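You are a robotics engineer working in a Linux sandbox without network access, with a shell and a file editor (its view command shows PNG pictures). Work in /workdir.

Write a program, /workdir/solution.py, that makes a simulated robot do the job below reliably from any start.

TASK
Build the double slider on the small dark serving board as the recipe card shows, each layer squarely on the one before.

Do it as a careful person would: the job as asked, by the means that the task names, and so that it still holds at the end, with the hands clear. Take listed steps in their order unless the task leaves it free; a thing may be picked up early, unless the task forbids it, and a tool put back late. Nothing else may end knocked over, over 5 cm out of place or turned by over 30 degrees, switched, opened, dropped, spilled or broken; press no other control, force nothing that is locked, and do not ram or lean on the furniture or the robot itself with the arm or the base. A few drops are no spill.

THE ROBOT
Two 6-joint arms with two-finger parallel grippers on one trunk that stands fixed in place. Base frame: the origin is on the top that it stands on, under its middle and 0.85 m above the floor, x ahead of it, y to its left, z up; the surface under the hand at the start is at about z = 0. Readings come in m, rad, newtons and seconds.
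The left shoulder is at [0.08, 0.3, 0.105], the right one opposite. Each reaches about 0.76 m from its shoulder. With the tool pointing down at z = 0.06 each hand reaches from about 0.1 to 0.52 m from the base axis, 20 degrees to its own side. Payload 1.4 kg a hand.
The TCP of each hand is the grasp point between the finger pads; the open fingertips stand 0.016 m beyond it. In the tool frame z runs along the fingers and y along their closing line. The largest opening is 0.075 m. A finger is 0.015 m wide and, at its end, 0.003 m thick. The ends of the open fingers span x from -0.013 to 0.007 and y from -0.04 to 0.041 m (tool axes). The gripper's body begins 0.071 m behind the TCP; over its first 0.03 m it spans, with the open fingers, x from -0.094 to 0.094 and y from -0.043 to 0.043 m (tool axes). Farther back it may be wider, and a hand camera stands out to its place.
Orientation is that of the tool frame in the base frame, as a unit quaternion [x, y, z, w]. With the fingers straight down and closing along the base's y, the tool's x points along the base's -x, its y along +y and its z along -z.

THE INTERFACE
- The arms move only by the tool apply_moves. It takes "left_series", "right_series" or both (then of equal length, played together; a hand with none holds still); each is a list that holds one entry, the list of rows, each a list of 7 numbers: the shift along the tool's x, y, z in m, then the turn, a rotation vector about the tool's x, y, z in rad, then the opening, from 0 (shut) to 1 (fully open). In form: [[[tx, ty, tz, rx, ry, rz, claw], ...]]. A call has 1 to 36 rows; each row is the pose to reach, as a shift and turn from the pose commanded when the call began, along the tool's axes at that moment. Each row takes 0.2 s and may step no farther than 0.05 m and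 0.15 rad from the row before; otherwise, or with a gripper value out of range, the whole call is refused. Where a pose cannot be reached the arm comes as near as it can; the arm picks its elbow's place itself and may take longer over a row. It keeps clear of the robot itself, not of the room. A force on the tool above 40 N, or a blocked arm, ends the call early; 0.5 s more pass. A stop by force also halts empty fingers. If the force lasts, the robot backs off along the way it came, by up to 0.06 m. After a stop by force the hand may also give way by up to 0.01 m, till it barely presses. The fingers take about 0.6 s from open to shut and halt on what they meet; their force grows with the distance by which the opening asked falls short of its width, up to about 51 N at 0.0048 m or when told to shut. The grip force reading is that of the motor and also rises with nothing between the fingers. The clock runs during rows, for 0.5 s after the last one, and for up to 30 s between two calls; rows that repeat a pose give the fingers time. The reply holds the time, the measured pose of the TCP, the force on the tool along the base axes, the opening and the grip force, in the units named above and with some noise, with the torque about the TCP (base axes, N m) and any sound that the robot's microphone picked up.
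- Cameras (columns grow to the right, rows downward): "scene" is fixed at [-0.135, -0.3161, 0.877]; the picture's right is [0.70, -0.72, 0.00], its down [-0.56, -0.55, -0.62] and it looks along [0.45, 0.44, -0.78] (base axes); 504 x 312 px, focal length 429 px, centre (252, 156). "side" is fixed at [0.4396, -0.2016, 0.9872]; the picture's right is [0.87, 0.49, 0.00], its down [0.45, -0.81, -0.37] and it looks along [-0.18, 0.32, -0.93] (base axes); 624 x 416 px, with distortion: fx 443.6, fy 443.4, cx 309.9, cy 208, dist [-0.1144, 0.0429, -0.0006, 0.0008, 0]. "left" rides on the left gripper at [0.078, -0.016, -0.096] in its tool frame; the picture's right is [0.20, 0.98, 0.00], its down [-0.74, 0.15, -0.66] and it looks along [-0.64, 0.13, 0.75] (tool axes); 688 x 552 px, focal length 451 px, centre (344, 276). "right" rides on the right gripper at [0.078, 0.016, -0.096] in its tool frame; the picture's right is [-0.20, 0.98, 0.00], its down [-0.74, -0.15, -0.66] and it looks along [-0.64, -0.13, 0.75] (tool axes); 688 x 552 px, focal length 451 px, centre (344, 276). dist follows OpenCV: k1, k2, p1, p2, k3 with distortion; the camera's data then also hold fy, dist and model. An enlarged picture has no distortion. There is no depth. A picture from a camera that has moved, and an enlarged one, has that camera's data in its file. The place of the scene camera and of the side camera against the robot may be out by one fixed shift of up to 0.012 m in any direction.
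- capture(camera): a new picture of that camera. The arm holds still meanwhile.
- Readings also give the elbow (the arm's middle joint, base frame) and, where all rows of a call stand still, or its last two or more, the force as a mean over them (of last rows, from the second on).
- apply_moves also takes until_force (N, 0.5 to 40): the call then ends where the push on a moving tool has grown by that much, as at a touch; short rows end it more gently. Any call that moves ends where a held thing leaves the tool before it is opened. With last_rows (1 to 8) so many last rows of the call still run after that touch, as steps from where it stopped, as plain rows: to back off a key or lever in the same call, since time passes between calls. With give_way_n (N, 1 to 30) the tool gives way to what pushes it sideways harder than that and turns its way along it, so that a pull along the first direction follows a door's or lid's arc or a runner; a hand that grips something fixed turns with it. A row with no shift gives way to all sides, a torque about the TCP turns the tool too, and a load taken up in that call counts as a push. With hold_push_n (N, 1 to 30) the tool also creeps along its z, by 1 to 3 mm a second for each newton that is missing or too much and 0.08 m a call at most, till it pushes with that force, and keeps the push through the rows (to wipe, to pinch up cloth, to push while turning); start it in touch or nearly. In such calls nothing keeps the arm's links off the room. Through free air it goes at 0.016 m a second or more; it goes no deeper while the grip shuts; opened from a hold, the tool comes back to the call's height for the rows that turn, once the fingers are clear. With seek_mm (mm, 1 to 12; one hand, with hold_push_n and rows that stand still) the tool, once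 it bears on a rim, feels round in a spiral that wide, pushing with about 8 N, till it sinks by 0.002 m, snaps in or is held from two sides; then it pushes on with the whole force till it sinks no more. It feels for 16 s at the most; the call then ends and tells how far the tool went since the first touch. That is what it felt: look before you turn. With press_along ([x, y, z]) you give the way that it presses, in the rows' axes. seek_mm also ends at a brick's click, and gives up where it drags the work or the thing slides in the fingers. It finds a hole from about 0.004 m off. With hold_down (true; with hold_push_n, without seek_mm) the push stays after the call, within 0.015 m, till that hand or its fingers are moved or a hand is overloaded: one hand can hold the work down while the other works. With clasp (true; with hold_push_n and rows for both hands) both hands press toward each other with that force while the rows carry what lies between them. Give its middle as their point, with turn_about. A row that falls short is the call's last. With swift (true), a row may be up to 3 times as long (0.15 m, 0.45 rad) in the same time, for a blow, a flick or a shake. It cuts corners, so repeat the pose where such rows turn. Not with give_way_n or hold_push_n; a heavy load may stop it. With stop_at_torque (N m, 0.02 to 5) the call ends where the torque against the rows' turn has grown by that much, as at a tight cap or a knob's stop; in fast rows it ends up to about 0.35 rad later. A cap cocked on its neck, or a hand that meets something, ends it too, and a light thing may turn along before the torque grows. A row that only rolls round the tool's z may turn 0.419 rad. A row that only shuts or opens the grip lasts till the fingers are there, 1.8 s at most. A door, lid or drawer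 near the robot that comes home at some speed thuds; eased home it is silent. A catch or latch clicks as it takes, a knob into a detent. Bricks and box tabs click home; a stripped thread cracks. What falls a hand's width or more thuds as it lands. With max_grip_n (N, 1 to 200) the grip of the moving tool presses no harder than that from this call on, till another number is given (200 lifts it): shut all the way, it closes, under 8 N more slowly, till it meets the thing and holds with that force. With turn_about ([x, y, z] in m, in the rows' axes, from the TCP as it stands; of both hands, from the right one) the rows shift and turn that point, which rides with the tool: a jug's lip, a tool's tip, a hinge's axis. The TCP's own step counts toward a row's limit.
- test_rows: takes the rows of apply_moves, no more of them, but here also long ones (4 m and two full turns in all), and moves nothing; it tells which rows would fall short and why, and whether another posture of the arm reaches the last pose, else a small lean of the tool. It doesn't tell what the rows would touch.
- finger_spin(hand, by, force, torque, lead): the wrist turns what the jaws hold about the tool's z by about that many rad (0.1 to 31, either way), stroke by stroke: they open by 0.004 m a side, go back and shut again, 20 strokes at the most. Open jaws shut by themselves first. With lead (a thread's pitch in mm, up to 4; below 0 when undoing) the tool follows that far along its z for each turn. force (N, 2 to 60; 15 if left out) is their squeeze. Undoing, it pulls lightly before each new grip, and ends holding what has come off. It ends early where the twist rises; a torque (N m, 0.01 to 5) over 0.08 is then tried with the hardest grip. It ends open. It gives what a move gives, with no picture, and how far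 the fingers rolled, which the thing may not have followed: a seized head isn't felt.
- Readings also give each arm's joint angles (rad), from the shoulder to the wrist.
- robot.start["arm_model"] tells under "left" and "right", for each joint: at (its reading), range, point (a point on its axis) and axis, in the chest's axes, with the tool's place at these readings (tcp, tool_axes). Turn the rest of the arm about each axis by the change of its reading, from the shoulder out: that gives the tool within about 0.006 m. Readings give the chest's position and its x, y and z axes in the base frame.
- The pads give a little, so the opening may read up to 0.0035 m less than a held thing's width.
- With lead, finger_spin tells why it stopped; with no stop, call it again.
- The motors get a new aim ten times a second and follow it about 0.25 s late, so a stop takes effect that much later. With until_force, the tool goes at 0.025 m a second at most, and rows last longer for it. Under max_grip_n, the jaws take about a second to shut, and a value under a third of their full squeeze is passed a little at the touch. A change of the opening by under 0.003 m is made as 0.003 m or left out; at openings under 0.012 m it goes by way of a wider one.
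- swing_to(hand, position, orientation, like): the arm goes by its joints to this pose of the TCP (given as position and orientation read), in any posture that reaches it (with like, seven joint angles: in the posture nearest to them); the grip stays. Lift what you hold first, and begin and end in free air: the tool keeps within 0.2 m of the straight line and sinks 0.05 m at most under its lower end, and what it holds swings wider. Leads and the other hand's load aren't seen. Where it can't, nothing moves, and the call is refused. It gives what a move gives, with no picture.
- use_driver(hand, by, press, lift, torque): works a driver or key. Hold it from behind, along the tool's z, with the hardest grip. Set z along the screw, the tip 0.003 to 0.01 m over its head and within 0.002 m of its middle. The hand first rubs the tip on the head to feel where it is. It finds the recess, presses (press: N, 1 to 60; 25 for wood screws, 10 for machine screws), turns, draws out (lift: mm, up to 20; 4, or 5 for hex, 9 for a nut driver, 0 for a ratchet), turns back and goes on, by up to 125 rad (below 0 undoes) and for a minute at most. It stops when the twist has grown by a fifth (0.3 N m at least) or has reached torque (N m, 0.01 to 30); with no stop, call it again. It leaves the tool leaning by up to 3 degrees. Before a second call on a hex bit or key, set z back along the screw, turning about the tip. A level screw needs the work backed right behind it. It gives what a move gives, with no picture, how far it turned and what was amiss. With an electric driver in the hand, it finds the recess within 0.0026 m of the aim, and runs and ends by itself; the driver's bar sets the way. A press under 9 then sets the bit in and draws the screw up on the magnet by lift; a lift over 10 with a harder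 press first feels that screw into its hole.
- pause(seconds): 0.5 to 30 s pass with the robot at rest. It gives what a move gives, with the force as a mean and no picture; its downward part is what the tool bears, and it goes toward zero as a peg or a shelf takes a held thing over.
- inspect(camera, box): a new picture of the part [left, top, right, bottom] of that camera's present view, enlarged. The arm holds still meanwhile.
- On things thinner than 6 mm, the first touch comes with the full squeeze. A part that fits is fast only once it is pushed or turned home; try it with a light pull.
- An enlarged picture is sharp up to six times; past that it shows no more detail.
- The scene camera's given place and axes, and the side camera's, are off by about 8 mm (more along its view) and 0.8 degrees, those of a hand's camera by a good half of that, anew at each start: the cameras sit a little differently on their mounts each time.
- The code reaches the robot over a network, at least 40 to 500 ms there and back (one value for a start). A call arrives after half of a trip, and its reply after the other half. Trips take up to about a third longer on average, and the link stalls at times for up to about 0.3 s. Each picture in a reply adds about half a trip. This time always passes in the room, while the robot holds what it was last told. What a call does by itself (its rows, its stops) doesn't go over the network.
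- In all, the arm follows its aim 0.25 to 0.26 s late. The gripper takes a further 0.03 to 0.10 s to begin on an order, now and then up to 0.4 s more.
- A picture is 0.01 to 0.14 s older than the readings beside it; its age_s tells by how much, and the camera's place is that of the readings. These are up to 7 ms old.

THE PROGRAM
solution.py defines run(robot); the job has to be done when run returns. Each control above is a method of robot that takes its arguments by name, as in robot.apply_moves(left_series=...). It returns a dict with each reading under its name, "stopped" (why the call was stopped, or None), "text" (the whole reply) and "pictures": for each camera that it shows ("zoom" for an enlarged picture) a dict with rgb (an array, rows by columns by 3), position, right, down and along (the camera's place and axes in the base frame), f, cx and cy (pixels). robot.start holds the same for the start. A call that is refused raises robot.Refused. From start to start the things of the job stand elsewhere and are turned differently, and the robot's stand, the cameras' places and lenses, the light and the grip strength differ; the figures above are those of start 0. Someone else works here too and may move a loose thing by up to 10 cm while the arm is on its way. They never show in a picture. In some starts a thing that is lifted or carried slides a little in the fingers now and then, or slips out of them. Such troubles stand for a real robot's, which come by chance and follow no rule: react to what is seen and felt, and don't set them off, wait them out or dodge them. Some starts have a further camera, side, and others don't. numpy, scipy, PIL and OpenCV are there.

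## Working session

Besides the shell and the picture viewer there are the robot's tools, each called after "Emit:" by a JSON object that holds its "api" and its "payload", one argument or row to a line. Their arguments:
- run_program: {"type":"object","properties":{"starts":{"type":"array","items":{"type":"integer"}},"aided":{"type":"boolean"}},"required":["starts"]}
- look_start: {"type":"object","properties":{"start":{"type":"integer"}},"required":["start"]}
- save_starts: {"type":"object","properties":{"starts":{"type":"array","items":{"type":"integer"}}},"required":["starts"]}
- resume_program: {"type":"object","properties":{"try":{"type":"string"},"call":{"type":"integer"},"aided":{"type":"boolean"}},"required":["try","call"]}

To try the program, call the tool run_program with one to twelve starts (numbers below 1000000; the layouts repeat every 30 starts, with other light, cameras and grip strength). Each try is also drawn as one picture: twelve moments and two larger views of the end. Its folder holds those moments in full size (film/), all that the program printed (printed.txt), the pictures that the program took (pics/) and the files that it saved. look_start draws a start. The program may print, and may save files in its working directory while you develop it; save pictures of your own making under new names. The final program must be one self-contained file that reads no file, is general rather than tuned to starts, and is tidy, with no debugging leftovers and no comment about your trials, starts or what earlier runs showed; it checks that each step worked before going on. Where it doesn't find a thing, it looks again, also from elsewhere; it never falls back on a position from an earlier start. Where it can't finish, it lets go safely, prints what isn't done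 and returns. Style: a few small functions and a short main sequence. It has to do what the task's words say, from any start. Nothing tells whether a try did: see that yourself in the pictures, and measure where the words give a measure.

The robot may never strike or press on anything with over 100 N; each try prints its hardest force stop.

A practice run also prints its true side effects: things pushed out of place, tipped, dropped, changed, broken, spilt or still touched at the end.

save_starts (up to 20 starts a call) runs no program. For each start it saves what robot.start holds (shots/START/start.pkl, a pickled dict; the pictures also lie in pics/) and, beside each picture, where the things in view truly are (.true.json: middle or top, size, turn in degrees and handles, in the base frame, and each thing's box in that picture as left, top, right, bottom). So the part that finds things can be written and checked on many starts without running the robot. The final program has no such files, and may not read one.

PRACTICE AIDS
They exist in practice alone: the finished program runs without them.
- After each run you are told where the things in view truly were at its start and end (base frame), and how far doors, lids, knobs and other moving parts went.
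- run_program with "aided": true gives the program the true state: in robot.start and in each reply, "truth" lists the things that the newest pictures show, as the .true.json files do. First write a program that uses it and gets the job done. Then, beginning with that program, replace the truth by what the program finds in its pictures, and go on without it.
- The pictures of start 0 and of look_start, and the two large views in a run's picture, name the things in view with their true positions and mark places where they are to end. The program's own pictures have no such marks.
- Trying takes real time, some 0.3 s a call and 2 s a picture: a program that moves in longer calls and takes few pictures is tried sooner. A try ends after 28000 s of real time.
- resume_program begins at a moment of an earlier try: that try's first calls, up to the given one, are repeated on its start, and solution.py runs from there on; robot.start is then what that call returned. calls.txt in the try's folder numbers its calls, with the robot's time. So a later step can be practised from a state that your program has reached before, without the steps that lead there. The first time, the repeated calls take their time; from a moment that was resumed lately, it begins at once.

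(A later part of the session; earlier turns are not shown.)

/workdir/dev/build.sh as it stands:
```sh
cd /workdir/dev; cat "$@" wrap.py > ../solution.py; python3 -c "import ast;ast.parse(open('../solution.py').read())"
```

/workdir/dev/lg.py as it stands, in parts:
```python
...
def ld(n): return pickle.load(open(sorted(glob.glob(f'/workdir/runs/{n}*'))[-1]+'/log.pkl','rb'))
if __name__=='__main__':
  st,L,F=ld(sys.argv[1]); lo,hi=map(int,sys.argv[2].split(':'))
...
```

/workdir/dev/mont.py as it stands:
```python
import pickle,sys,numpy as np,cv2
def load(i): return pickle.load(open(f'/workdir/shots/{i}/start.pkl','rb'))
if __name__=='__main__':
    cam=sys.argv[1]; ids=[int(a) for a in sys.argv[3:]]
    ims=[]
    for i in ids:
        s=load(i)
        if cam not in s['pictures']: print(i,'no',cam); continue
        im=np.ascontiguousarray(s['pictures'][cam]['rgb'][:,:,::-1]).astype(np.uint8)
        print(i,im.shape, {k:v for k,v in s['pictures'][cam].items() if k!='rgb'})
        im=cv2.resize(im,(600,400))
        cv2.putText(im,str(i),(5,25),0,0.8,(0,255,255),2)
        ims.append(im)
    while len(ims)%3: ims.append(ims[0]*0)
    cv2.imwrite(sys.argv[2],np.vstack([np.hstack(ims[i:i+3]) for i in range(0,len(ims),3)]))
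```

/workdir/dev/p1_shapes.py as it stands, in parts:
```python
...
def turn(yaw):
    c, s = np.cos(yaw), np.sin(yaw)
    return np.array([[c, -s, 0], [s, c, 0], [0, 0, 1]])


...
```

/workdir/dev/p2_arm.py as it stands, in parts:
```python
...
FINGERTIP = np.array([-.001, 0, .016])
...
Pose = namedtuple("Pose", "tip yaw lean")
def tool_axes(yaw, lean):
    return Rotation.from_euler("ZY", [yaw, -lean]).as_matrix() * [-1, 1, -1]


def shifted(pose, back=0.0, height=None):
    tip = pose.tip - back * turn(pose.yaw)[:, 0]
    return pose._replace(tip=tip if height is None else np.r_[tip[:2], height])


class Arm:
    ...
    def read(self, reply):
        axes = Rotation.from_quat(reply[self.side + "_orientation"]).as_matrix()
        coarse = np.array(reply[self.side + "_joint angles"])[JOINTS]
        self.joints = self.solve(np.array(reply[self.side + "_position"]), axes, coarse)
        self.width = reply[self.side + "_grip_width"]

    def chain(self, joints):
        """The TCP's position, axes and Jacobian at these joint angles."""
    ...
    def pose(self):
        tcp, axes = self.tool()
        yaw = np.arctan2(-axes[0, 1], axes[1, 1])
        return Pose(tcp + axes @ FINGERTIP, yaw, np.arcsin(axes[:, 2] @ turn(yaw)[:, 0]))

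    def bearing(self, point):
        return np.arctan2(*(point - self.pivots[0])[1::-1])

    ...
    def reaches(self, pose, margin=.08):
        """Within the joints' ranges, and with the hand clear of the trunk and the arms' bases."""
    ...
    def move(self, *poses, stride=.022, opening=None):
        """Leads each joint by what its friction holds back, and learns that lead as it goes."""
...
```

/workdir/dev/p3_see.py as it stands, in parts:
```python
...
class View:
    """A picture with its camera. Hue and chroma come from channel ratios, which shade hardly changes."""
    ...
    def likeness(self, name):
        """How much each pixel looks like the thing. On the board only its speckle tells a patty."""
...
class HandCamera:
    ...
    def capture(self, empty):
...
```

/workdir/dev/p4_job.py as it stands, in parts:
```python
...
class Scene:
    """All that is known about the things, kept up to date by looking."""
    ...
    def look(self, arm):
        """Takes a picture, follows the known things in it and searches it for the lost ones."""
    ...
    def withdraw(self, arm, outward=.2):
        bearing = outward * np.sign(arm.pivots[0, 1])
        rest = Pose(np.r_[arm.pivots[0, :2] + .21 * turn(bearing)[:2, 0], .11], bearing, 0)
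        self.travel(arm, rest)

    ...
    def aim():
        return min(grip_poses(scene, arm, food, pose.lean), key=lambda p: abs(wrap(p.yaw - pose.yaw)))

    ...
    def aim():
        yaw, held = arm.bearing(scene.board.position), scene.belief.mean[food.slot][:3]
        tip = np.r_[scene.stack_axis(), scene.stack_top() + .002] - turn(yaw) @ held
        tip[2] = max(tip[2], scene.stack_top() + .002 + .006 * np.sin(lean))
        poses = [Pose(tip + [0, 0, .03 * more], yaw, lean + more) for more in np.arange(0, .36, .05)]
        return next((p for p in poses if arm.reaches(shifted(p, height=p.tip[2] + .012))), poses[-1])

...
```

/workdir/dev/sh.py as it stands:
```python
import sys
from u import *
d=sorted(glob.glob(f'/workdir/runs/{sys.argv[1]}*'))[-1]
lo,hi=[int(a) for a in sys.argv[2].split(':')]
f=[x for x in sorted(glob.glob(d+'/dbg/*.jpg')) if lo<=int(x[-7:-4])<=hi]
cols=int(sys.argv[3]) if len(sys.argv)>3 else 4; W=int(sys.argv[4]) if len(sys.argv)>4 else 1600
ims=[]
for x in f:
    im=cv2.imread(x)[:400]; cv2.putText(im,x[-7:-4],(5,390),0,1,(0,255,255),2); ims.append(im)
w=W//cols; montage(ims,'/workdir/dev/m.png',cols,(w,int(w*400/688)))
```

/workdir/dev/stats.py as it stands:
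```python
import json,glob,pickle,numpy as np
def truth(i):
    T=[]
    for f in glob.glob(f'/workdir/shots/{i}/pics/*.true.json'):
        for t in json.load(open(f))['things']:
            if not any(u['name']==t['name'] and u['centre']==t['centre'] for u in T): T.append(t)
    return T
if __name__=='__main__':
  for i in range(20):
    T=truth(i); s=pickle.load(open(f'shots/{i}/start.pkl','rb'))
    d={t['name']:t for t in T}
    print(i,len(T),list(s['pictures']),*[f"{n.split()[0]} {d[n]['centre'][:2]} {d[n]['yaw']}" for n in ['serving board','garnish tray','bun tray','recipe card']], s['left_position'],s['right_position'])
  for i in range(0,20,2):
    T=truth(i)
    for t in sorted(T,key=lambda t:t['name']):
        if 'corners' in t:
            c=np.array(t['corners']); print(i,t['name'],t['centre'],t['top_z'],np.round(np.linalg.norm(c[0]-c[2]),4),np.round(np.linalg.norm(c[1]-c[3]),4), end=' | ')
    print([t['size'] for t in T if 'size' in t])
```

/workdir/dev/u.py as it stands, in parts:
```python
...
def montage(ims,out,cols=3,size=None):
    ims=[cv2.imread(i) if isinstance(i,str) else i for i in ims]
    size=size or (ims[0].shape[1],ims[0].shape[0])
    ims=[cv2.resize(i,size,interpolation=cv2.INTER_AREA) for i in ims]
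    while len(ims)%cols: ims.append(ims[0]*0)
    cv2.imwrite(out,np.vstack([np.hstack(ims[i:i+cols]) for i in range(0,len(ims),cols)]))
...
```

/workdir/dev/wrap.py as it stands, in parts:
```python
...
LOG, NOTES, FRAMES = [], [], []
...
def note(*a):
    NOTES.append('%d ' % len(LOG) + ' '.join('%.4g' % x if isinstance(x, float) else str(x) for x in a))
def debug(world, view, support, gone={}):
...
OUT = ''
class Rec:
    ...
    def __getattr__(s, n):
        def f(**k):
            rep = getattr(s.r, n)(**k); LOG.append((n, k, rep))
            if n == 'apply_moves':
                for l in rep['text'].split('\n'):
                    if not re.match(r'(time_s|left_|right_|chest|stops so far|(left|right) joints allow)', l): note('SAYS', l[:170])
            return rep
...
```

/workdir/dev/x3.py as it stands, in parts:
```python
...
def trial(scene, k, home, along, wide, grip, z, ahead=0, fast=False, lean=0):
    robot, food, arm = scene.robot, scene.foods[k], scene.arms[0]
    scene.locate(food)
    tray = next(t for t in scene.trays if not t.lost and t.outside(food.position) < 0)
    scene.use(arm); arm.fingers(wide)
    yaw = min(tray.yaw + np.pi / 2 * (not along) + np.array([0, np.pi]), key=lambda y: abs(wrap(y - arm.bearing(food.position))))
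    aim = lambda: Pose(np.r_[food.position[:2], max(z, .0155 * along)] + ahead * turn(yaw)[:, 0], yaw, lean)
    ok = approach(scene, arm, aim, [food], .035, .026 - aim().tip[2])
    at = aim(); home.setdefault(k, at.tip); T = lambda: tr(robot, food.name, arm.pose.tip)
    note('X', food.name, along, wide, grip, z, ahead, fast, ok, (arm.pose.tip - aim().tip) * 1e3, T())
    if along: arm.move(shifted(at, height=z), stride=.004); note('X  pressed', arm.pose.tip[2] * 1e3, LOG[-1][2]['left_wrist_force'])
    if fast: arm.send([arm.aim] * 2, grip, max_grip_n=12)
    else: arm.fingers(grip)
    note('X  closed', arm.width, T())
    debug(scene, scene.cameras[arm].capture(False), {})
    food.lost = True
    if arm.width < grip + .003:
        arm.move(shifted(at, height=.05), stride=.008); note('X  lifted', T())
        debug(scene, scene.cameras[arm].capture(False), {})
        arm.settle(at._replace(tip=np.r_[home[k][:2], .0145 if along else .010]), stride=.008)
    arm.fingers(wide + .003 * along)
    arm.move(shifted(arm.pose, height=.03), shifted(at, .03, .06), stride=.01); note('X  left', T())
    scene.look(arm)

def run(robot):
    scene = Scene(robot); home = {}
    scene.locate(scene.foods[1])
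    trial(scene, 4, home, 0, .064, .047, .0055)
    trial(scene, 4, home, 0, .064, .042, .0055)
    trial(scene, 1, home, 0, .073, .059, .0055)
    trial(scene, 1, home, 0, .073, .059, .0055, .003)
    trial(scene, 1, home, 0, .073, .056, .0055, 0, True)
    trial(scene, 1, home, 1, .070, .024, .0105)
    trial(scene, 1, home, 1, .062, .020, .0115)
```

Emit:
{"api": "run_program", "payload": {
  "starts": [7],
  "aided": true
}}

```text
start 7: the program ran to its end; ended at 209 s after 120 calls; force stops 0; side effects: none; picture: runs/016_start7/film.png
truly, at the start (base frame, m): slider heel middle [0.278, -0.222, 0.012]; lettuce leaf middle [0.317, 0.185, 0.013], its own corners [[0.292, 0.21, 0.013], [0.294, 0.159, 0.013], [0.342, 0.161, 0.013], [0.34, 0.21, 0.013]], 100% lying open; tomato slice middle [0.228, 0.182, 0.017]; slider patty middle [0.277, -0.303, 0.011]; slider patty middle [0.369, -0.301, 0.01]; cheddar slice middle [0.23, 0.102, 0.013], its own corners [[0.202, 0.128, 0.013], [0.204, 0.075, 0.013], [0.257, 0.076, 0.013], [0.256, 0.13, 0.013]], 100% lying open; cheddar slice middle [0.32, 0.105, 0.013], its own corners [[0.291, 0.129, 0.013], [0.296, 0.076, 0.013], [0.349, 0.081, 0.013], [0.344, 0.134, 0.013]], 100% lying open; slider crown middle [0.369, -0.225, 0.015]; serving board middle [0.274, -0.064, 0.01], turned 104.0 degrees; bun tray middle [0.322, -0.263, 0.006], turned -92.0 degrees; garnish tray middle [0.274, 0.144, 0.006], turned -88.0 degrees; recipe card middle [0.653, -0.033, 0.133], turned -90.0 degrees
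truly, at the end (base frame, m): slider heel middle [0.278, -0.222, 0.012]; lettuce leaf middle [0.338, 0.167, 0.017], its own corners [[0.318, 0.194, 0.018], [0.315, 0.144, 0.009], [0.356, 0.142, 0.007], [0.361, 0.189, 0.017]], 100% lying open; tomato slice middle [0.231, 0.188, 0.017]; slider patty middle [0.277, -0.303, 0.011]; slider patty middle [0.369, -0.301, 0.01]; cheddar slice middle [0.232, 0.108, 0.013], its own corners [[0.206, 0.135, 0.013], [0.206, 0.082, 0.013], [0.259, 0.081, 0.013], [0.259, 0.135, 0.013]], 100% lying open; cheddar slice middle [0.321, 0.107, 0.013], its own corners [[0.294, 0.134, 0.013], [0.295, 0.081, 0.013], [0.348, 0.081, 0.013], [0.347, 0.135, 0.013]], 100% lying open; slider crown middle [0.369, -0.225, 0.015]; serving board middle [0.274, -0.064, 0.01], turned 104.0 degrees; garnish tray middle [0.278, 0.148, 0.006], turned -90.0 degrees; bun tray middle [0.322, -0.263, 0.006], turned -92.0 degrees; recipe card middle [0.653, -0.033, 0.133], turned -90.0 degrees
```

```bash
cd /workdir; grep -E ' X |SAYS|Error' runs/016_start7/notes.txt | cut -c1-190
```

```text
13 X cheddar 0 0.064 0.047 0.0055 0 False True [-1.5 -0.8  0.8] [320, 105, 13] top 13 [13, 13, 13, 13] 1.0
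14 X  closed 0.0462 [319, 103, 22] top 28 [18, 14, 17, 13] 0.94
16 X  lifted [320, 103, 65] top 71 [62, 58, 60, 56] 0.91
20 X  left [320, 104, 13] top 13 [13, 13, 13, 13] 1.0
29 X cheddar 0 0.064 0.042 0.0055 0 False True [ 0.8 -1.4  1.1] [320, 104, 13] top 13 [13, 13, 13, 13] 1.0
30 X  closed 0.0422 [317, 104, 22] top 34 [11, 12, 21, 16] 0.86
32 X  lifted [317, 104, 65] top 77 [55, 56, 64, 59] 0.84
36 X  left [318, 104, 13] top 13 [13, 13, 13, 13] 1.0
47 X lettuce 0 0.073 0.059 0.0055 0 False True [-0.4 -0.6 -0. ] [318, 185, 13] top 14 [13, 13, 13, 13] 1.0
48 X  closed 0.0603 [319, 184, 21] top 28 [20, 22, 15, 17] 1.0
50 X  lifted [319, 185, 68] top 77 [68, 70, 62, 63] 1.0
54 X  left [317, 184, 13] top 14 [13, 13, 13, 13] 1.0
63 X lettuce 0 0.073 0.059 0.0055 0.003 False True [-0.1 -2.3 -0.3] [317, 184, 13] top 14 [13, 13, 13, 13] 1.0
64 X  closed 0.0581 [318, 183, 22] top 31 [22, 23, 14, 16] 1.0
66 X  lifted [318, 185, 65] top 74 [65, 66, 58, 59] 1.0
70 X  left [315, 185, 13] top 14 [13, 13, 13, 13] 1.0
78 X lettuce 0 0.073 0.056 0.0055 0 True True [-1.2 -1.   0.3] [315, 185, 13] top 14 [13, 13, 13, 13] 1.0
79 X  closed 0.0555 [316, 184, 20] top 28 [22, 15, 11, 19] 0.98
81 X  lifted [319, 184, 64] top 71 [65, 59, 55, 63] 1.0
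86 X  left [320, 185, 13] top 14 [13, 13, 13, 13] 1.0
94 X lettuce 1 0.07 0.024 0.0105 0 False True [0.8 0.1 1.1] [320, 185, 13] top 14 [13, 13, 13, 13] 1.0
95 X  pressed 13.86 [3.0, 0.0, 7.1]
97 X  closed 0.0222 [321, 186, 28] top 43 [17, 22, 24, 20] 0.55
99 X  lifted [321, 185, 65] top 80 [54, 59, 62, 57] 0.55
103 X  left [319, 187, 13] top 15 [13, 13, 12, 13] 1.0
111 X lettuce 1 0.062 0.02 0.0115 0 False True [-1.8  0.8 -0.4] [320, 188, 13] top 15 [13, 13, 12, 13] 1.0
112 X  pressed 14.64 [-0.5, 0.6, 6.0]
113 X  closed 0.0204 [322, 188, 24] top 36 [20, 19, 13, 13] 0.51
115 X  lifted [322, 187, 45] top 79 [25, 67, 57, 18] 0.36
119 X  left [338, 167, 17] top 28 [18, 9, 7, 17] 1.0
```

```bash
cd /workdir/dev
python3 - <<'E'
s=open('x3.py').read()
s=s.replace("""note('X  lifted', T())
        debug(scene, scene.cameras[arm].capture(False), {})
""","""a = T()
        b = arm.bearing(at.tip) - .6
        arm.move(Pose(np.r_[arm.pivots[0, :2] + .33 * turn(b)[:2, 0], .06], b, lean), stride=.018)
        arm.move(shifted(at, height=.05), stride=.018); note('X  lifted', a, '|', T())
        debug(scene, scene.cameras[arm].capture(False), {})
""").replace("""    note('X  closed', arm.width, T())
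    debug(scene, scene.cameras[arm].capture(False), {})
""","").replace("note('X  lifted', a,","note('X  lifted', arm.width, a,").replace("note('X', food.name, along, wide, grip, z, ahead, fast, ok, (arm.pose.tip - aim().tip) * 1e3, T())","note('X', grip, ahead, lean, ok, (arm.pose.tip - aim().tip) * 1e3, np.array(home[k]) * 1e3)")
s=s[:s.index("    trial(scene, 4")]+"""    for grip, ahead, lean in ((.059, 0, 0), (.061, 0, .1), (.059, 0, .25), (.057, -.003, .1), (.059, .003, .35), (.062, 0, .2), (.057, 0, .2)):
        trial(scene, 1, home, 0, .073, grip, .005 + .006 * np.sin(lean), ahead, False, lean)
"""
open('x3.py','w').write(s)
E
sh build.sh p1_shapes.py p2_arm.py p3_see.py p4_job.py x3.py
```

```text
(no output)
```

Emit:
{"api": "run_program", "payload": {
  "starts": [7,4,35],
  "aided": true
}}

```text
start 7: the program ran to its end; ended at 265 s after 134 calls; force stops 0; side effects: none; picture: runs/017_start7/film.png
truly, at the start (base frame, m): slider heel middle [0.278, -0.222, 0.012]; lettuce leaf middle [0.317, 0.185, 0.013], its own corners [[0.292, 0.21, 0.013], [0.294, 0.159, 0.013], [0.342, 0.161, 0.013], [0.34, 0.21, 0.013]], 100% lying open; tomato slice middle [0.228, 0.182, 0.017]; slider patty middle [0.277, -0.303, 0.011]; slider patty middle [0.369, -0.301, 0.01]; cheddar slice middle [0.23, 0.102, 0.013], its own corners [[0.202, 0.128, 0.013], [0.204, 0.075, 0.013], [0.257, 0.076, 0.013], [0.256, 0.13, 0.013]], 100% lying open; cheddar slice middle [0.32, 0.105, 0.013], its own corners [[0.291, 0.129, 0.013], [0.296, 0.076, 0.013], [0.349, 0.081, 0.013], [0.344, 0.134, 0.013]], 100% lying open; slider crown middle [0.369, -0.225, 0.015]; serving board middle [0.274, -0.064, 0.01], turned 104.0 degrees; bun tray middle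 [0.322, -0.263, 0.006], turned -92.0 degrees; garnish tray middle [0.274, 0.144, 0.006], turned -88.0 degrees; recipe card middle [0.653, -0.033, 0.133], turned -90.0 degrees
truly, at the end (base frame, m): slider heel middle [0.278, -0.222, 0.012]; lettuce leaf middle [0.318, 0.182, 0.012], its own corners [[0.295, 0.208, 0.006], [0.345, 0.203, 0.008], [0.34, 0.157, 0.013], [0.292, 0.161, 0.013]], 100% lying open; tomato slice middle [0.239, 0.167, 0.017]; slider patty middle [0.277, -0.303, 0.011]; slider patty middle [0.369, -0.301, 0.01]; cheddar slice middle [0.241, 0.087, 0.013], its own corners [[0.214, 0.113, 0.013], [0.215, 0.06, 0.013], [0.268, 0.061, 0.013], [0.267, 0.115, 0.013]], 100% lying open; cheddar slice middle [0.331, 0.089, 0.013], its own corners [[0.302, 0.113, 0.013], [0.307, 0.061, 0.013], [0.36, 0.065, 0.013], [0.355, 0.119, 0.013]], 100% lying open; slider crown middle [0.369, -0.225, 0.015]; serving board middle [0.274, -0.064, 0.01], turned 104.0 degrees; garnish tray middle [0.284, 0.129, 0.006], turned -89.0 degrees; bun tray middle [0.322, -0.263, 0.006], turned -92.0 degrees; recipe card middle [0.653, -0.033, 0.133], turned -90.0 degrees

start 4: the program ran to its end; ended at 221 s after 113 calls; force stops 0; side effects: none; picture: runs/017_start4/film.png
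truly, at the start (base frame, m): slider heel middle [0.287, -0.218, 0.012]; lettuce leaf middle [0.319, 0.177, 0.013], its own corners [[0.296, 0.204, 0.013], [0.293, 0.154, 0.013], [0.34, 0.151, 0.013], [0.344, 0.199, 0.013]], 100% lying open; tomato slice middle [0.229, 0.184, 0.017]; slider patty middle [0.286, -0.298, 0.011]; slider patty middle [0.377, -0.297, 0.01]; cheddar slice middle [0.223, 0.104, 0.013], its own corners [[0.199, 0.132, 0.013], [0.195, 0.079, 0.013], [0.248, 0.075, 0.013], [0.252, 0.128, 0.013]], 100% lying open; cheddar slice middle [0.313, 0.097, 0.013], its own corners [[0.287, 0.124, 0.013], [0.286, 0.071, 0.013], [0.34, 0.07, 0.013], [0.34, 0.124, 0.013]], 100% lying open; slider crown middle [0.377, -0.221, 0.015]; serving board middle [0.303, -0.07, 0.01], turned -90.0 degrees; bun tray middle [0.331, -0.258, 0.006], turned -92.0 degrees; garnish tray middle [0.271, 0.14, 0.006], turned -94.0 degrees; recipe card middle [0.572, -0.108, 0.133], turned -82.0 degrees
truly, at the end (base frame, m): slider heel middle [0.287, -0.218, 0.012]; lettuce leaf middle [0.33, 0.168, 0.012], its own corners [[0.307, 0.195, 0.011], [0.305, 0.145, 0.013], [0.353, 0.143, 0.013], [0.355, 0.191, 0.01]], 100% lying open; tomato slice middle [0.23, 0.169, 0.017]; slider patty middle [0.286, -0.298, 0.011]; slider patty middle [0.377, -0.297, 0.01]; cheddar slice middle [0.221, 0.09, 0.013], its own corners [[0.198, 0.12, 0.013], [0.191, 0.067, 0.013], [0.244, 0.06, 0.013], [0.251, 0.113, 0.013]], 100% lying open; cheddar slice middle [0.31, 0.08, 0.013], its own corners [[0.285, 0.107, 0.013], [0.282, 0.055, 0.013], [0.335, 0.051, 0.013], [0.338, 0.105, 0.013]], 100% lying open; slider crown middle [0.377, -0.221, 0.015]; serving board middle [0.303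, -0.07, 0.01], turned -90.0 degrees; garnish tray middle [0.27, 0.125, 0.006], turned -97.0 degrees; bun tray middle [0.331, -0.258, 0.006], turned -92.0 degrees; recipe card middle [0.572, -0.108, 0.133], turned -82.0 degrees

start 35: the program ran to its end; ended at 218 s after 118 calls; force stops 0; side effects: none; picture: runs/017_start35/film.png
truly, at the start (base frame, m): slider heel middle [0.244, -0.22, 0.012]; lettuce leaf middle [0.307, 0.169, 0.013], its own corners [[0.287, 0.198, 0.013], [0.28, 0.148, 0.013], [0.327, 0.142, 0.013], [0.334, 0.19, 0.013]], 100% lying open; tomato slice middle [0.218, 0.182, 0.017]; slider patty middle [0.254, -0.3, 0.011]; slider patty middle [0.344, -0.286, 0.01]; cheddar slice middle [0.207, 0.103, 0.013], its own corners [[0.185, 0.132, 0.013], [0.177, 0.08, 0.013], [0.23, 0.072, 0.013], [0.237, 0.125, 0.013]], 100% lying open; cheddar slice middle [0.296, 0.09, 0.013], its own corners [[0.272, 0.118, 0.013], [0.268, 0.066, 0.013], [0.321, 0.062, 0.013], [0.325, 0.115, 0.013]], 100% lying open; slider crown middle [0.334, -0.211, 0.015]; serving board middle [0.303, -0.07, 0.01], turned -90.0 degrees; bun tray middle [0.293, -0.254, 0.006], turned -84.0 degrees; garnish tray middle [0.257, 0.136, 0.006], turned -98.0 degrees; recipe card middle [0.559, -0.052, 0.133], turned -95.0 degrees
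truly, at the end (base frame, m): slider heel middle [0.244, -0.22, 0.012]; lettuce leaf middle [0.308, 0.156, 0.012], its own corners [[0.286, 0.183, 0.01], [0.281, 0.133, 0.013], [0.328, 0.129, 0.013], [0.334, 0.177, 0.009]], 100% lying open; tomato slice middle [0.21, 0.16, 0.017]; slider patty middle [0.254, -0.3, 0.011]; slider patty middle [0.344, -0.286, 0.01]; cheddar slice middle [0.196, 0.083, 0.013], its own corners [[0.175, 0.114, 0.013], [0.165, 0.062, 0.013], [0.218, 0.052, 0.013], [0.227, 0.104, 0.013]], 100% lying open; cheddar slice middle [0.285, 0.067, 0.013], its own corners [[0.261, 0.096, 0.013], [0.256, 0.044, 0.013], [0.308, 0.037, 0.013], [0.314, 0.091, 0.013]], 100% lying open; slider crown middle [0.334, -0.211, 0.015]; serving board middle [0.303, -0.07, 0.01], turned -90.0 degrees; garnish tray middle [0.248, 0.114, 0.006], turned -99.0 degrees; bun tray middle [0.293, -0.254, 0.006], turned -84.0 degrees; recipe card middle [0.559, -0.052, 0.133], turned -95.0 degrees
```

```bash
cd /workdir; for s in 7 4 35; do echo == $s; grep -E ' X |SAYS|Error' runs/017_start$s/notes.txt | cut -d' ' -f2- | tr -d ',' | paste - - - | sed 's/X *//g; s/lifted//; s/ top//g' | cut -c1-230; done
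```

```text
== 7
0.059 0 0 True [-1.4 -0.1  0.2] [318.8 185.8   5. ]	 0.0588 [319 185 64] 70 [62 63 59 61] 1.0 | [319 184 64] 72 [62 64 57 60] 1.0	left [318 185 13] 14 [13 13 13 13] 1.0
0.061 0 0.1 True [-1.9 -0.8  0.2] [318.8 185.8   5. ]	 0.0611 [319 185 64] 70 [62 63 61 61] 1.0 | [319 185 64] 69 [61 63 60 61] 1.0	left [319 186 13] 14 [13 13 13 13] 1.0
0.059 0 0.25 True [-0.4 -0.8  2.3] [318.8 185.8   5. ]	 0.057 [319 185 64] 68 [60 62 60 62] 1.0 | [301 186 13] 14 [11 13 12 13] 1.0	left [300 184 13] 14 [11 13 12 13] 1.0
0.057 -0.003 0.1 True [-0.2 -0.7  0.1] [318.8 185.8   5. ]	 0.057 [294 190 12] 14 [8 13 12 13] 1.0 | [294 190 12] 14 [8 13 12 13] 1.0	left [295 191 12] 14 [8 13 12 13] 1.0
0.059 0.003 0.35 False [-2.1  0.4  7.5] [318.8 185.8   5. ]	 0.0599 [297 192 12] 14 [5 12 12 13] 1.0 | [297 192 12] 14 [5 12 12 13] 1.0	left [309 195 12] 15 [6 8 13 13] 1.0
0.062 0 0.2 True [1.  0.1 0.6] [318.8 185.8   5. ]	 0.0618 [305 200 53] 69 [38 59 62 44] 0.95 | [300 197 52] 68 [37 58 61 43] 1.0	SAYS left hand out of reach approached as far as the arm can: row 1 (row 1: the arm can't take that 
left [318 182 12] 15 [7 8 13 13] 1.0	0.057 0 0.2 False [ 3.4 -1.3  6.1] [318.8 185.8   5. ]	left [318 182 12] 15 [6 8 13 13] 1.0
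== 4
0.059 0 0 True [-2.3  1.8  0.8] [327.8 173.9   5. ]	 0.0573 [321 178 62] 70 [55 58 61 62] 1.0 | [322 177 66] 75 [58 61 65 67] 1.0	left [323 179 13] 14 [13 13 13 13] 1.0
0.061 0 0.1 False [-2.8  0.5  8.1] [327.8 173.9   5. ]	 0.0608 [327 182 12] 14 [12 13 13 11] 1.0 | [327 182 12] 14 [12 13 13 11] 1.0	left [330 184 13] 14 [12 13 13 12] 1.0
0.059 0 0.25 True [-2.1  1.1  0.2] [327.8 173.9   5. ]	left [331 181 12] 14 [11 13 13 10] 1.0	0.057 -0.003 0.1 True [1.4 0.2 0.4] [327.8 173.9   5. ]
left [328 177 12] 14 [10 13 13 9] 1.0	0.059 0.003 0.35 True [-2.9  1.5  0.4] [327.8 173.9   5. ]	left [329 175 12] 14 [12 13 13 11] 1.0
0.062 0 0.2 True [-1.2  0.8  1. ] [327.8 173.9   5. ]	left [330 172 12] 14 [12 13 13 11] 1.0	0.057 0 0.2 True [-0.5  1.   1. ] [327.8 173.9   5. ]
left [330 168 12] 14 [11 13 13 10] 1.0		
== 35
0.059 0 0 False [-3.5  2.9  7.4] [312.7 168.3   5. ]	 0.0597 [307 173 13] 14 [13 13 13 13] 1.0 | [307 173 13] 14 [13 13 13 13] 1.0	left [310 175 13] 14 [12 13 13 12] 1.0
0.061 0 0.1 False [-3.9  0.5  6.8] [312.7 168.3   5. ]	 0.0605 [312 176 12] 14 [10 13 13 9] 1.0 | [312 176 12] 14 [10 13 13 9] 1.0	left [315 175 12] 14 [12 13 13 11] 1.0
0.059 0 0.25 True [ 0.6 -0.1  1.1] [312.7 168.3   5. ]	left [315 173 12] 14 [11 13 13 11] 1.0	0.057 -0.003 0.1 True [-1.6  0.3  0. ] [312.7 168.3   5. ]
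left [315 169 12] 14 [11 13 13 10] 1.0	0.059 0.003 0.35 True [ 1.5 -0.9 -0.2] [312.7 168.3   5. ]	left [314 165 12] 14 [11 13 13 10] 1.0
0.062 0 0.2 True [-1.2  1.4 -0.2] [312.7 168.3   5. ]	SAYS stopped in row 7 (left hand): the held thing left the tool; the commanded pose is now the measured one	 0.062 [314 168 56] 61 [47 58 58 53] 1.0 | [310 166 55] 60 [46 57 58
left [308 158 12] 14 [9 14 13 8] 1.0	0.057 0 0.2 True [0.1 0.4 0.8] [312.7 168.3   5. ]	left [308 156 12] 14 [10 13 13 9] 1.0
```

```bash
cd /workdir/dev
sed -n 1,25p t2.py; cat u.py | head -30; python3 - <<'E'
import json,glob,numpy as np
np.set_printoptions(precision=2,suppress=True,linewidth=200)
for s in range(20):
    T={}
    for f in glob.glob(f'/workdir/shots/{s}/pics/*.true.json'):
        j=json.load(open(f)); j=j if isinstance(j,list) else list(j.values())[0]
        for t in j: T[(t['name'],tuple(np.round(t.get('centre',t.get('middle',[0])),2)))]=t
    out=[]
    for (n,c),t in sorted(T.items()):
        if 'card' in n or 'tray' in n: continue
        d=[np.hypot(c[0]-.08,c[1]-y) for y in (.3,-.3)]
        out.append('%s %s%.2f'%(n.split()[1 if n.startswith('s') else 0][:3],'LR'[int(np.argmin(d))],min(d))+(' (%.2f,%.2f,%.2f)'%(d[0],d[1],np.hypot(*c[:2])) if 'board' in n else ''))
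    print(s,*out)
E
```

```text
import sys,time,numpy as np
ns={}; exec(open('p1_shapes.py').read()+open('p2_arm.py').read()+open('p3_see.py').read(),ns); globals().update(ns)
from mont import load; from stats import truth
for i in range(20):
    s=load(i); T=truth(i); out=[]
    for c in('scene','side'):
        v=View(s['pictures'][c]); out.append(c+':')
        for n in('board','heel','crown','patty','tomato','cheddar','lettuce'):
            C=distinct(candidates(v,n,0 if n=='board' else .008,v.free),.05)[:3]
            o=''
            for k in C:
                d=min(np.linalg.norm(np.array(t['centre'][:2])-k.position[:2]) for t in T if n in t['name'])
                o+=('+' if d<.04 else '-')+'%d'%min(9,k.score*10)
            out.append(n[:2]+o.ljust(6))
    print('%2d'%i,*out)
import cv2,numpy as np,glob,pickle
def montage(ims,out,cols=3,size=None):
    ims=[cv2.imread(i) if isinstance(i,str) else i for i in ims]
    size=size or (ims[0].shape[1],ims[0].shape[0])
    ims=[cv2.resize(i,size,interpolation=cv2.INTER_AREA) for i in ims]
    while len(ims)%cols: ims.append(ims[0]*0)
    cv2.imwrite(out,np.vstack([np.hstack(ims[i:i+cols]) for i in range(0,len(ims),cols)]))
def cam(p):
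    R=np.array([p['right'],p['down'],p['along']]).T
    return np.array(p['position'],float),R
def proj(p,X,pose=None):
    c,R=pose or cam(p); x=(np.asarray(X,float)-c)@R
    return np.stack([p['f']*x[...,0]/x[...,2]+p['cx'],p['f']*x[...,1]/x[...,2]+p['cy']],-1)
def bgr(p): return np.ascontiguousarray(p['rgb'][:,:,::-1]).astype(np.uint8)
def loadlog(d): return pickle.load(open(f'/workdir/runs/{d}/log.pkl','rb'))
def boxpts(t,z):
    a=np.radians(t['yaw']); R=np.array([[np.cos(a),-np.sin(a)],[np.sin(a),np.cos(a)]])
    return np.array([[*(np.array(t['centre'][:2])+R@(np.array(t['size'][:2])/2*s)),z] for s in [(1,1),(1,-1),(-1,-1),(-1,1)]])Traceback (most recent call last):
  File "<stdin>", line 7, in <module>
TypeError: 'float' object is not iterable
```

```bash
cd /workdir/dev; python3 - <<'E' 2>&1 | tail -24
import numpy as np
from stats import truth
for s in range(20):
    out=[]
    for t in sorted(truth(s),key=lambda t:t['name']):
        n,c=t['name'],t['centre']
        if 'card' in n or 'bun tray' in n: continue
        d=[np.hypot(c[0]-.08,c[1]-y) for y in (.3,-.3)]
        out.append('%s %s%.0f'%(n.split()[1 if n.startswith('s') else 0][:3],'LR'[int(np.argmin(d))],100*min(d))+(' (%.0f,%.0f,%.0f)'%(100*d[0],100*d[1],100*np.hypot(*c[:2])) if 'board' in n else '')+(' y%.0f'%t['yaw'] if 'garn' in n else ''))
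    print(s,*out)
E
python3 sh.py 011_start5 5:18 3 1500; grep 'try board' ../runs/011_start5/notes.txt | head
```

```text
0 che L25 che L34 gar L28 y-94 let L32 boa L30 (30,35,21) cro R34 hee R27 pat R22 pat R31 tom L23
1 che L26 che L31 gar L25 y-63 let L25 boa R33 (36,33,25) cro R31 hee R24 pat R20 pat R28 tom L19
2 che R18 che R27 gar R23 y-48 let R29 boa R26 (61,26,42) cro R40 hee R34 pat R42 pat R46 tom R21
3 che L26 che L31 gar L25 y-87 let L26 boa R35 (44,35,34) cro R29 hee R21 pat R19 pat R29 tom L19
4 che L24 che L31 gar L25 y-94 let L27 boa R32 (43,32,31) cro R31 hee R22 pat R21 pat R30 tom L19
5 che L23 che L30 gar L24 y-98 let L26 boa R32 (43,32,31) cro R27 hee R18 pat R17 pat R26 tom L18
6 che L19 che L24 gar L18 y-90 let L19 boa R30 (33,30,16) cro R23 hee R16 pat R11 pat R20 tom L12
7 che L25 che L31 gar L25 y-88 let L26 boa R31 (41,31,28) cro R30 hee R21 pat R20 pat R29 tom L19
8 che L23 che L28 gar L22 y-87 let L23 boa R36 (44,36,34) cro R29 hee R21 pat R18 pat R28 tom L16
9 che L25 che L29 gar L23 y-97 let L23 boa L40 (40,44,38) cro R33 hee R26 pat R21 pat R30 tom L17
10 che L21 che L28 gar L22 y-92 let L25 boa R35 (38,35,29) cro R26 hee R19 pat R15 pat R23 tom L16
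11 che L27 che L32 gar L26 y-71 let L27 boa R32 (45,32,33) cro R29 hee R21 pat R19 pat R28 tom L20
12 che L32 che L40 gar L35 y-90 let L38 boa L35 (35,40,30) cro R31 hee R24 pat R19 pat R27 tom L29
13 che R16 che R25 gar R22 y-38 let R27 boa R23 (57,23,37) cro R36 hee R30 pat R37 pat R41 tom R19
14 che R16 che R24 gar R22 y-47 let R28 boa R28 (55,28,38) cro R39 hee R32 pat R39 pat R44 tom R21
15 che L24 che L31 gar L26 y-107 let L29 boa R38 (49,38,40) cro R25 hee R17 pat R15 pat R24 tom L20
16 che L26 che L33 gar L27 y-96 let L30 boa R32 (43,32,31) cro R26 hee R18 pat R16 pat R25 tom L21
17 che L24 che L31 gar L25 y-91 let L27 boa R32 (42,32,30) cro R26 hee R17 pat R16 pat R25 tom L19
18 che L24 che L30 gar L24 y-100 let L27 boa R35 (45,35,35) cro R27 hee R18 pat R16 pat R26 tom L19
19 che L20 che L28 gar L23 y-110 let L27 boa R31 (31,31,15) cro R31 hee R23 pat R20 pat R29 tom L18
5     try board 0.4396895 [282. -78.   0.] 0.86/0.41
9     try board 0.7040677 [304. -60.   0.] 0.34/0.95
13     try board 0.41646826 [332. -68.   0.] 0.96/0.42
18     try board 0.7111058 [302. -60.   0.] 0.50/0.95
21     try board 0.5258565 [304. -36.   0.] 0.84/0.42
27     try board 0.71388 [296. -50.   0.] 0.82/0.64
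```

View /workdir/dev/m.png

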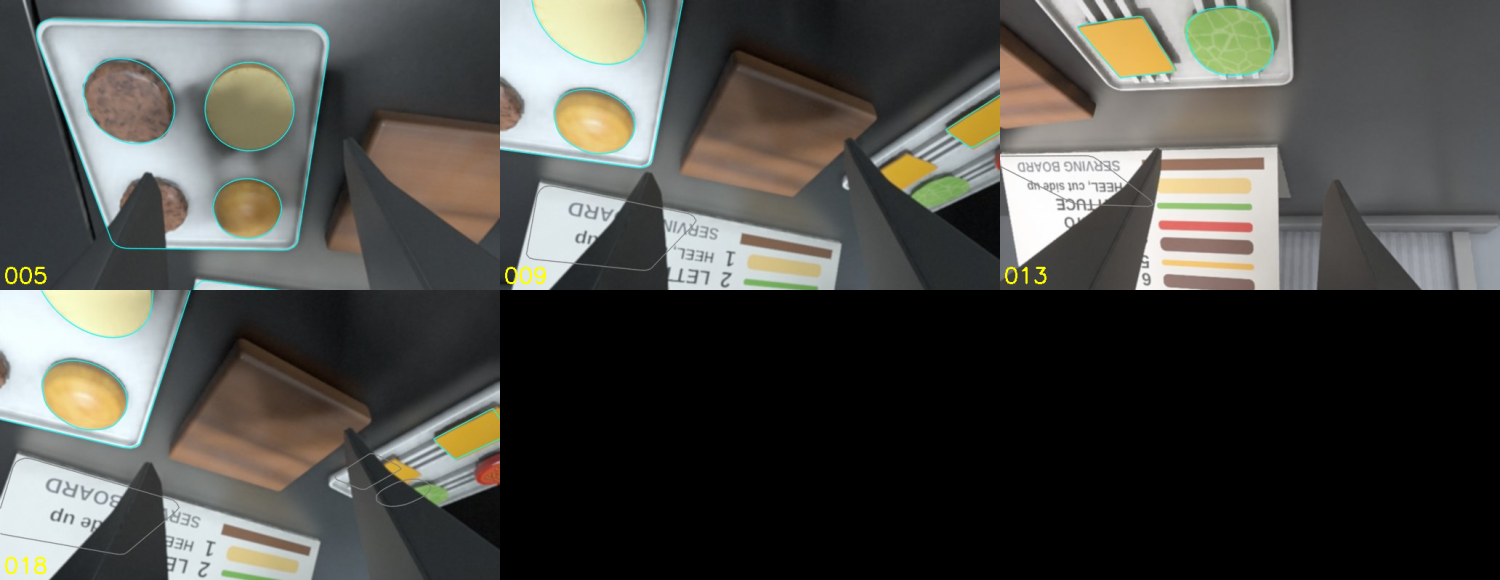

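```bash
cd /workdir/dev; cat t3.py; cat > rp.py <<'E'
"""perception replay: rp.py RUN last  (only looks, no grips)"""
import sys,os,shutil
from lg import *
src=''.join(open(f).read() for f in('p1_shapes.py','p2_arm.py','p3_see.py','p4_job.py','wrap.py'))
exec(src)
def replay(run,last,out='/workdir/runs/rp/'):
    global OUT
    st,L,F=ld(run); OUT=out; shutil.rmtree(out,ignore_errors=True); os.makedirs(out); LOG.clear(); NOTES.clear()
    class R:
        start=st
        def capture(s,camera): return LOG[-1][2]
    sc=Scene(R())
    for n,k,r in L[:last]:
        LOG.append((n,k,r))
        if n=='apply_moves': sc.arms['right_series' in k].read(r)
        elif n=='capture' and k['camera'] in('left','right'): sc.look(sc.arms[k['camera']=='right'])
    return sc
if __name__=='__main__':
    sc=replay(sys.argv[1],int(sys.argv[2])); print('\n'.join(NOTES))
E
python3 - <<'E'
from rp import *
sc=replay('011_start5',9); print('\n'.join(NOTES)); a=sc.arms[1]; print(sc.belief.mean[a.slot]*1e3, sc.cameras[a].mount[0]*1e3)
v=View(LOG[-1][2]['pictures']['right'],sc.cameras[a])
from u import montage
g=lambda x:cv2.cvtColor((np.clip(x,0,1)*255).astype(np.uint8),cv2.COLOR_GRAY2BGR)
montage([(255*(v.rgb[:,:,::-1]/255)**.6).astype(np.uint8),g(v.likeness('board')),g(v.chroma),g(v.hue/90)],'m.png',2,(688,552))
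for p in((100,400),(150,400),(220,380),(95,340),(130,470)): print(p,v.rgb[p],v.hue[p],v.chroma[p])
E
```

```text
import sys,time,numpy as np
ns={}; exec(open('p1_shapes.py').read()+open('p2_arm.py').read()+open('p3_see.py').read(),ns); globals().update(ns)
from mont import load; from stats import truth
np.set_printoptions(precision=3,suppress=True)
for i in range(20):
    s=load(i); T=truth(i); o=[]
    for c in('scene','side'):
        v=View(s['pictures'][c]); k=distinct(candidates(v,'heel',.004,v.free),.05)[0]
        o.append(k.position[:2]-[t['centre'][:2] for t in T if 'heel' in t['name']][0])
    print(i,*o,{k:v for k,v in s['pictures']['scene'].items() if k!='rgb'} if i==6 else '')
5     try board 0.4396895 [282. -78.   0.] 0.86/0.41
5     try heel 0.9893925 [ 248. -212.    4.] 0.91/1.00
5     try patty 0.946507 [ 264. -288.    4.] 0.98/1.00
5     try crown 0.938772 [ 332. -192.    4.] 1.00/1.00
5     try patty 0.36547574 [ 346. -254.    4.] 0.94/0.41
5     try tray 0.8601876 [ 294. -244.    0.] 1.00/0.88 0.77/0.86
5     try tray 0.6044172 [ 242. -256.    0.] 0.00/0.00 0.10/0.19
5     try tray 0.57432395 [ 522. -130.    0.] 0.85/0.53 0.86/0.51
5   look r hee 0.91/1.00 pat 0.98/1.00 cro 1.00/1.00 tra 1.00/0.88 tra 0.86/0.51
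9     try board 0.7040677 [304. -60.   0.] 0.34/0.95
9     try cheddar 0.74690723 [204. 110.  12.] 0.79/0.62
9   look r cro 0.73/1.00 hee 0.95/0.53 tra 1.00/0.24 che 0.79/0.62
[  1.7  -0.6  -7.7  35.9  -5.4 101.6   4.8  -0.6  -1.2] [ 72.8  16.4 -88.6]
(100, 400) [37.7 25.3 16.1] 45.790985 0.45360905
(150, 400) [38.8 27.8 19.9] 43.078396 0.3660086
(220, 380) [107.   73.3  50. ] 44.16166 0.4839175
(95, 340) [47.4 37.7 31.9] 35.51025 0.23600233
(130, 470) [39.2 26.7 16.5] 48.606007 0.46408555
```

View /workdir/dev/m.png

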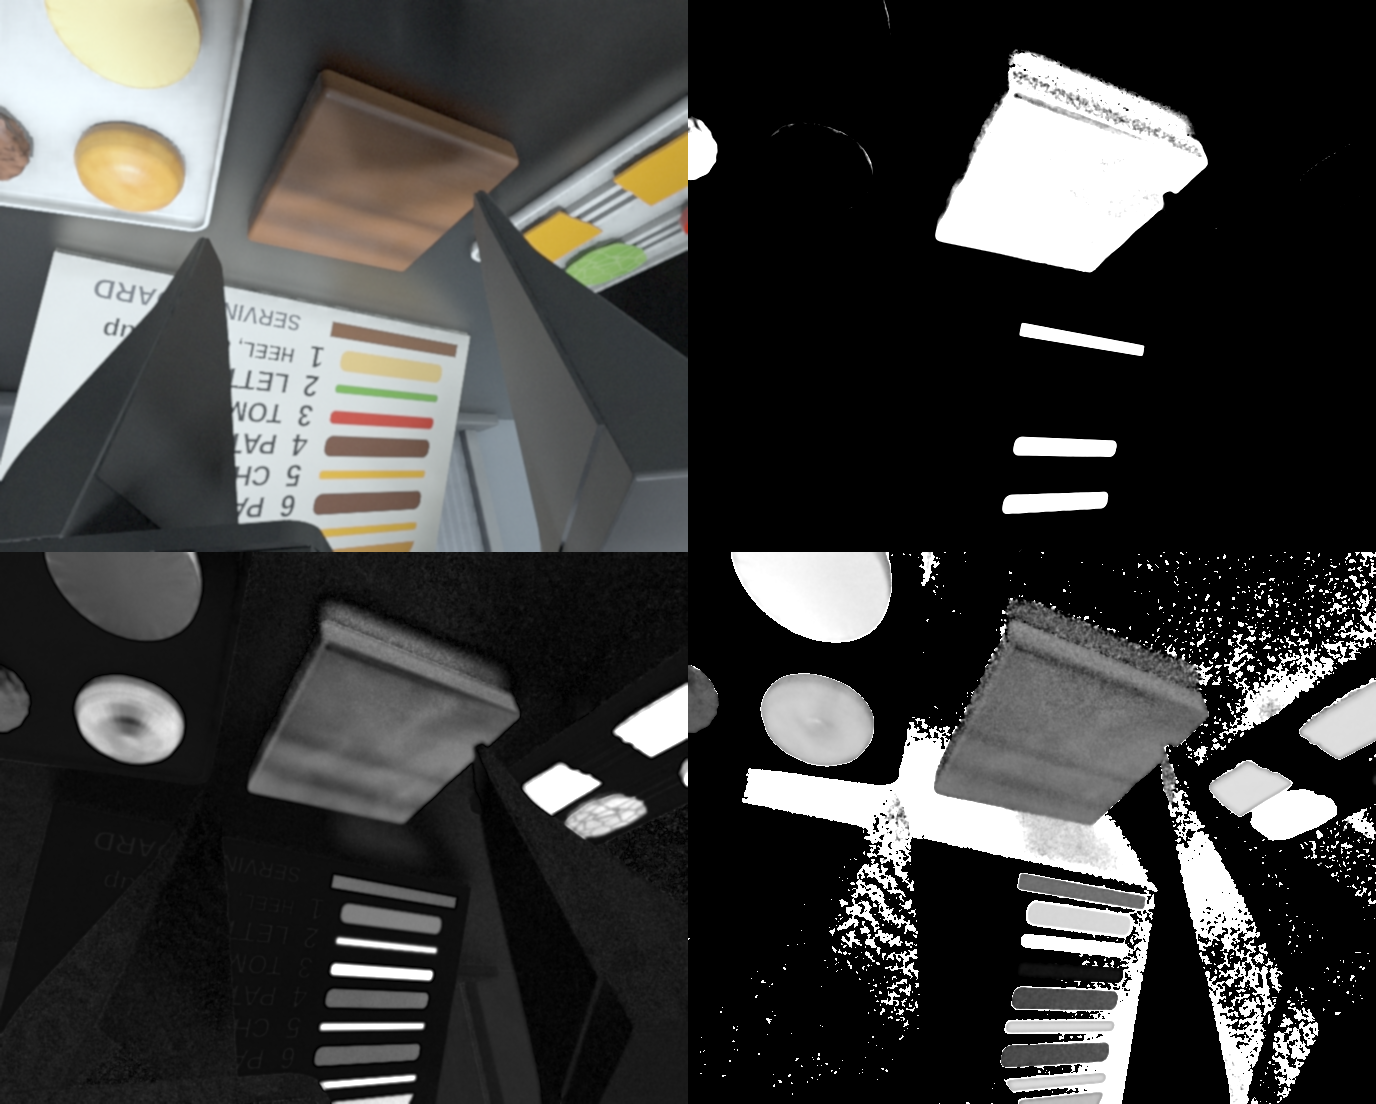

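```bash
cd /workdir/dev
cat > x4.py <<'E'

def run(robot):
    scene = Scene(robot); arm = scene.arms[1]
    scene.withdraw(arm, 0)
    out = []
    for bearing in (.45,):
      for lean in (0, -.2, -.4):
        for swing in (0, .5, .9, 1.25, 1.57, 1.95, -1.57):
            row = ''
            for r in (.09, .10, .11, .12, .13, .14, .15, .16, .17):
                pose = Pose(np.r_[arm.pivots[0, :2] + r * turn(bearing)[:2, 0], .007], bearing + swing, lean)
                mid = Pose(np.r_[arm.pivots[0, :2] + .21 * turn(bearing)[:2, 0], .03], bearing + swing, lean)
                origin, axes, _ = arm.chain(arm.aim); rows = []
                for p in (mid, pose):
                    A = tool_axes(p.yaw, p.lean)
                    rows.append([*((p.tip - A @ FINGERTIP - origin) @ axes), *Rotation.from_matrix(axes.T @ A).as_rotvec(), 1])
                t = robot.test_rows(right_series=[np.array(rows).tolist()])['text']
                if t not in out: out.append(t)
                ok = 'short' not in t and "can't" not in t and 'meet' not in t
                row += ('.' if ok else 'M' if 'meet' in t else 'x') + ('+' if arm.reaches(pose) else '-') + ' '
            note('X', lean, swing, row)
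    for t in out[:3] + out[-2:]: note('X', t[:400])
E
sh build.sh p1_shapes.py p2_arm.py p3_see.py p4_job.py x4.py
```

```text
(no output)
```

Emit:
{"api": "run_program", "payload": {
  "starts": [6],
  "aided": true
}}

```text
start 6: the program ran to its end; ended at 90 s after 190 calls; force stops 0; side effects: none; picture: runs/018_start6/film.png
truly, at the start (base frame, m): slider heel middle [0.174, -0.169, 0.012]; lettuce leaf middle [0.255, 0.215, 0.013], its own corners [[0.231, 0.24, 0.013], [0.231, 0.189, 0.013], [0.279, 0.191, 0.013], [0.279, 0.239, 0.013]], 100% lying open; tomato slice middle [0.165, 0.214, 0.017]; slider patty middle [0.183, -0.249, 0.011]; slider patty middle [0.274, -0.235, 0.01]; cheddar slice middle [0.166, 0.134, 0.013], its own corners [[0.139, 0.16, 0.013], [0.14, 0.107, 0.013], [0.193, 0.107, 0.013], [0.192, 0.161, 0.013]], 100% lying open; cheddar slice middle [0.256, 0.135, 0.013], its own corners [[0.228, 0.159, 0.013], [0.232, 0.106, 0.013], [0.285, 0.11, 0.013], [0.281, 0.164, 0.013]], 100% lying open; slider crown middle [0.264, -0.16, 0.015]; serving board middle [0.164, -0.015, 0.01], turned -177.0 degrees; bun tray middle [0.223, -0.203, 0.006], turned -84.0 degrees; garnish tray middle [0.211, 0.174, 0.006], turned -90.0 degrees; recipe card middle [0.548, 0.002, 0.133], turned -72.0 degrees
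truly, at the end (base frame, m): slider heel middle [0.174, -0.169, 0.012]; lettuce leaf middle [0.255, 0.215, 0.013], its own corners [[0.231, 0.24, 0.013], [0.231, 0.189, 0.013], [0.279, 0.191, 0.013], [0.279, 0.239, 0.013]], 100% lying open; tomato slice middle [0.165, 0.214, 0.017]; slider patty middle [0.183, -0.249, 0.011]; slider patty middle [0.274, -0.235, 0.01]; cheddar slice middle [0.166, 0.134, 0.013], its own corners [[0.139, 0.16, 0.013], [0.14, 0.107, 0.013], [0.193, 0.107, 0.013], [0.192, 0.161, 0.013]], 100% lying open; cheddar slice middle [0.256, 0.135, 0.013], its own corners [[0.228, 0.159, 0.013], [0.232, 0.106, 0.013], [0.285, 0.11, 0.013], [0.281, 0.164, 0.013]], 100% lying open; slider crown middle [0.264, -0.16, 0.015]; serving board middle [0.164, -0.015, 0.01], turned -177.0 degrees; bun tray middle [0.223, -0.203, 0.006], turned -84.0 degrees; garnish tray middle [0.211, 0.174, 0.006], turned -90.0 degrees; recipe card middle [0.548, 0.002, 0.133], turned -72.0 degrees
```

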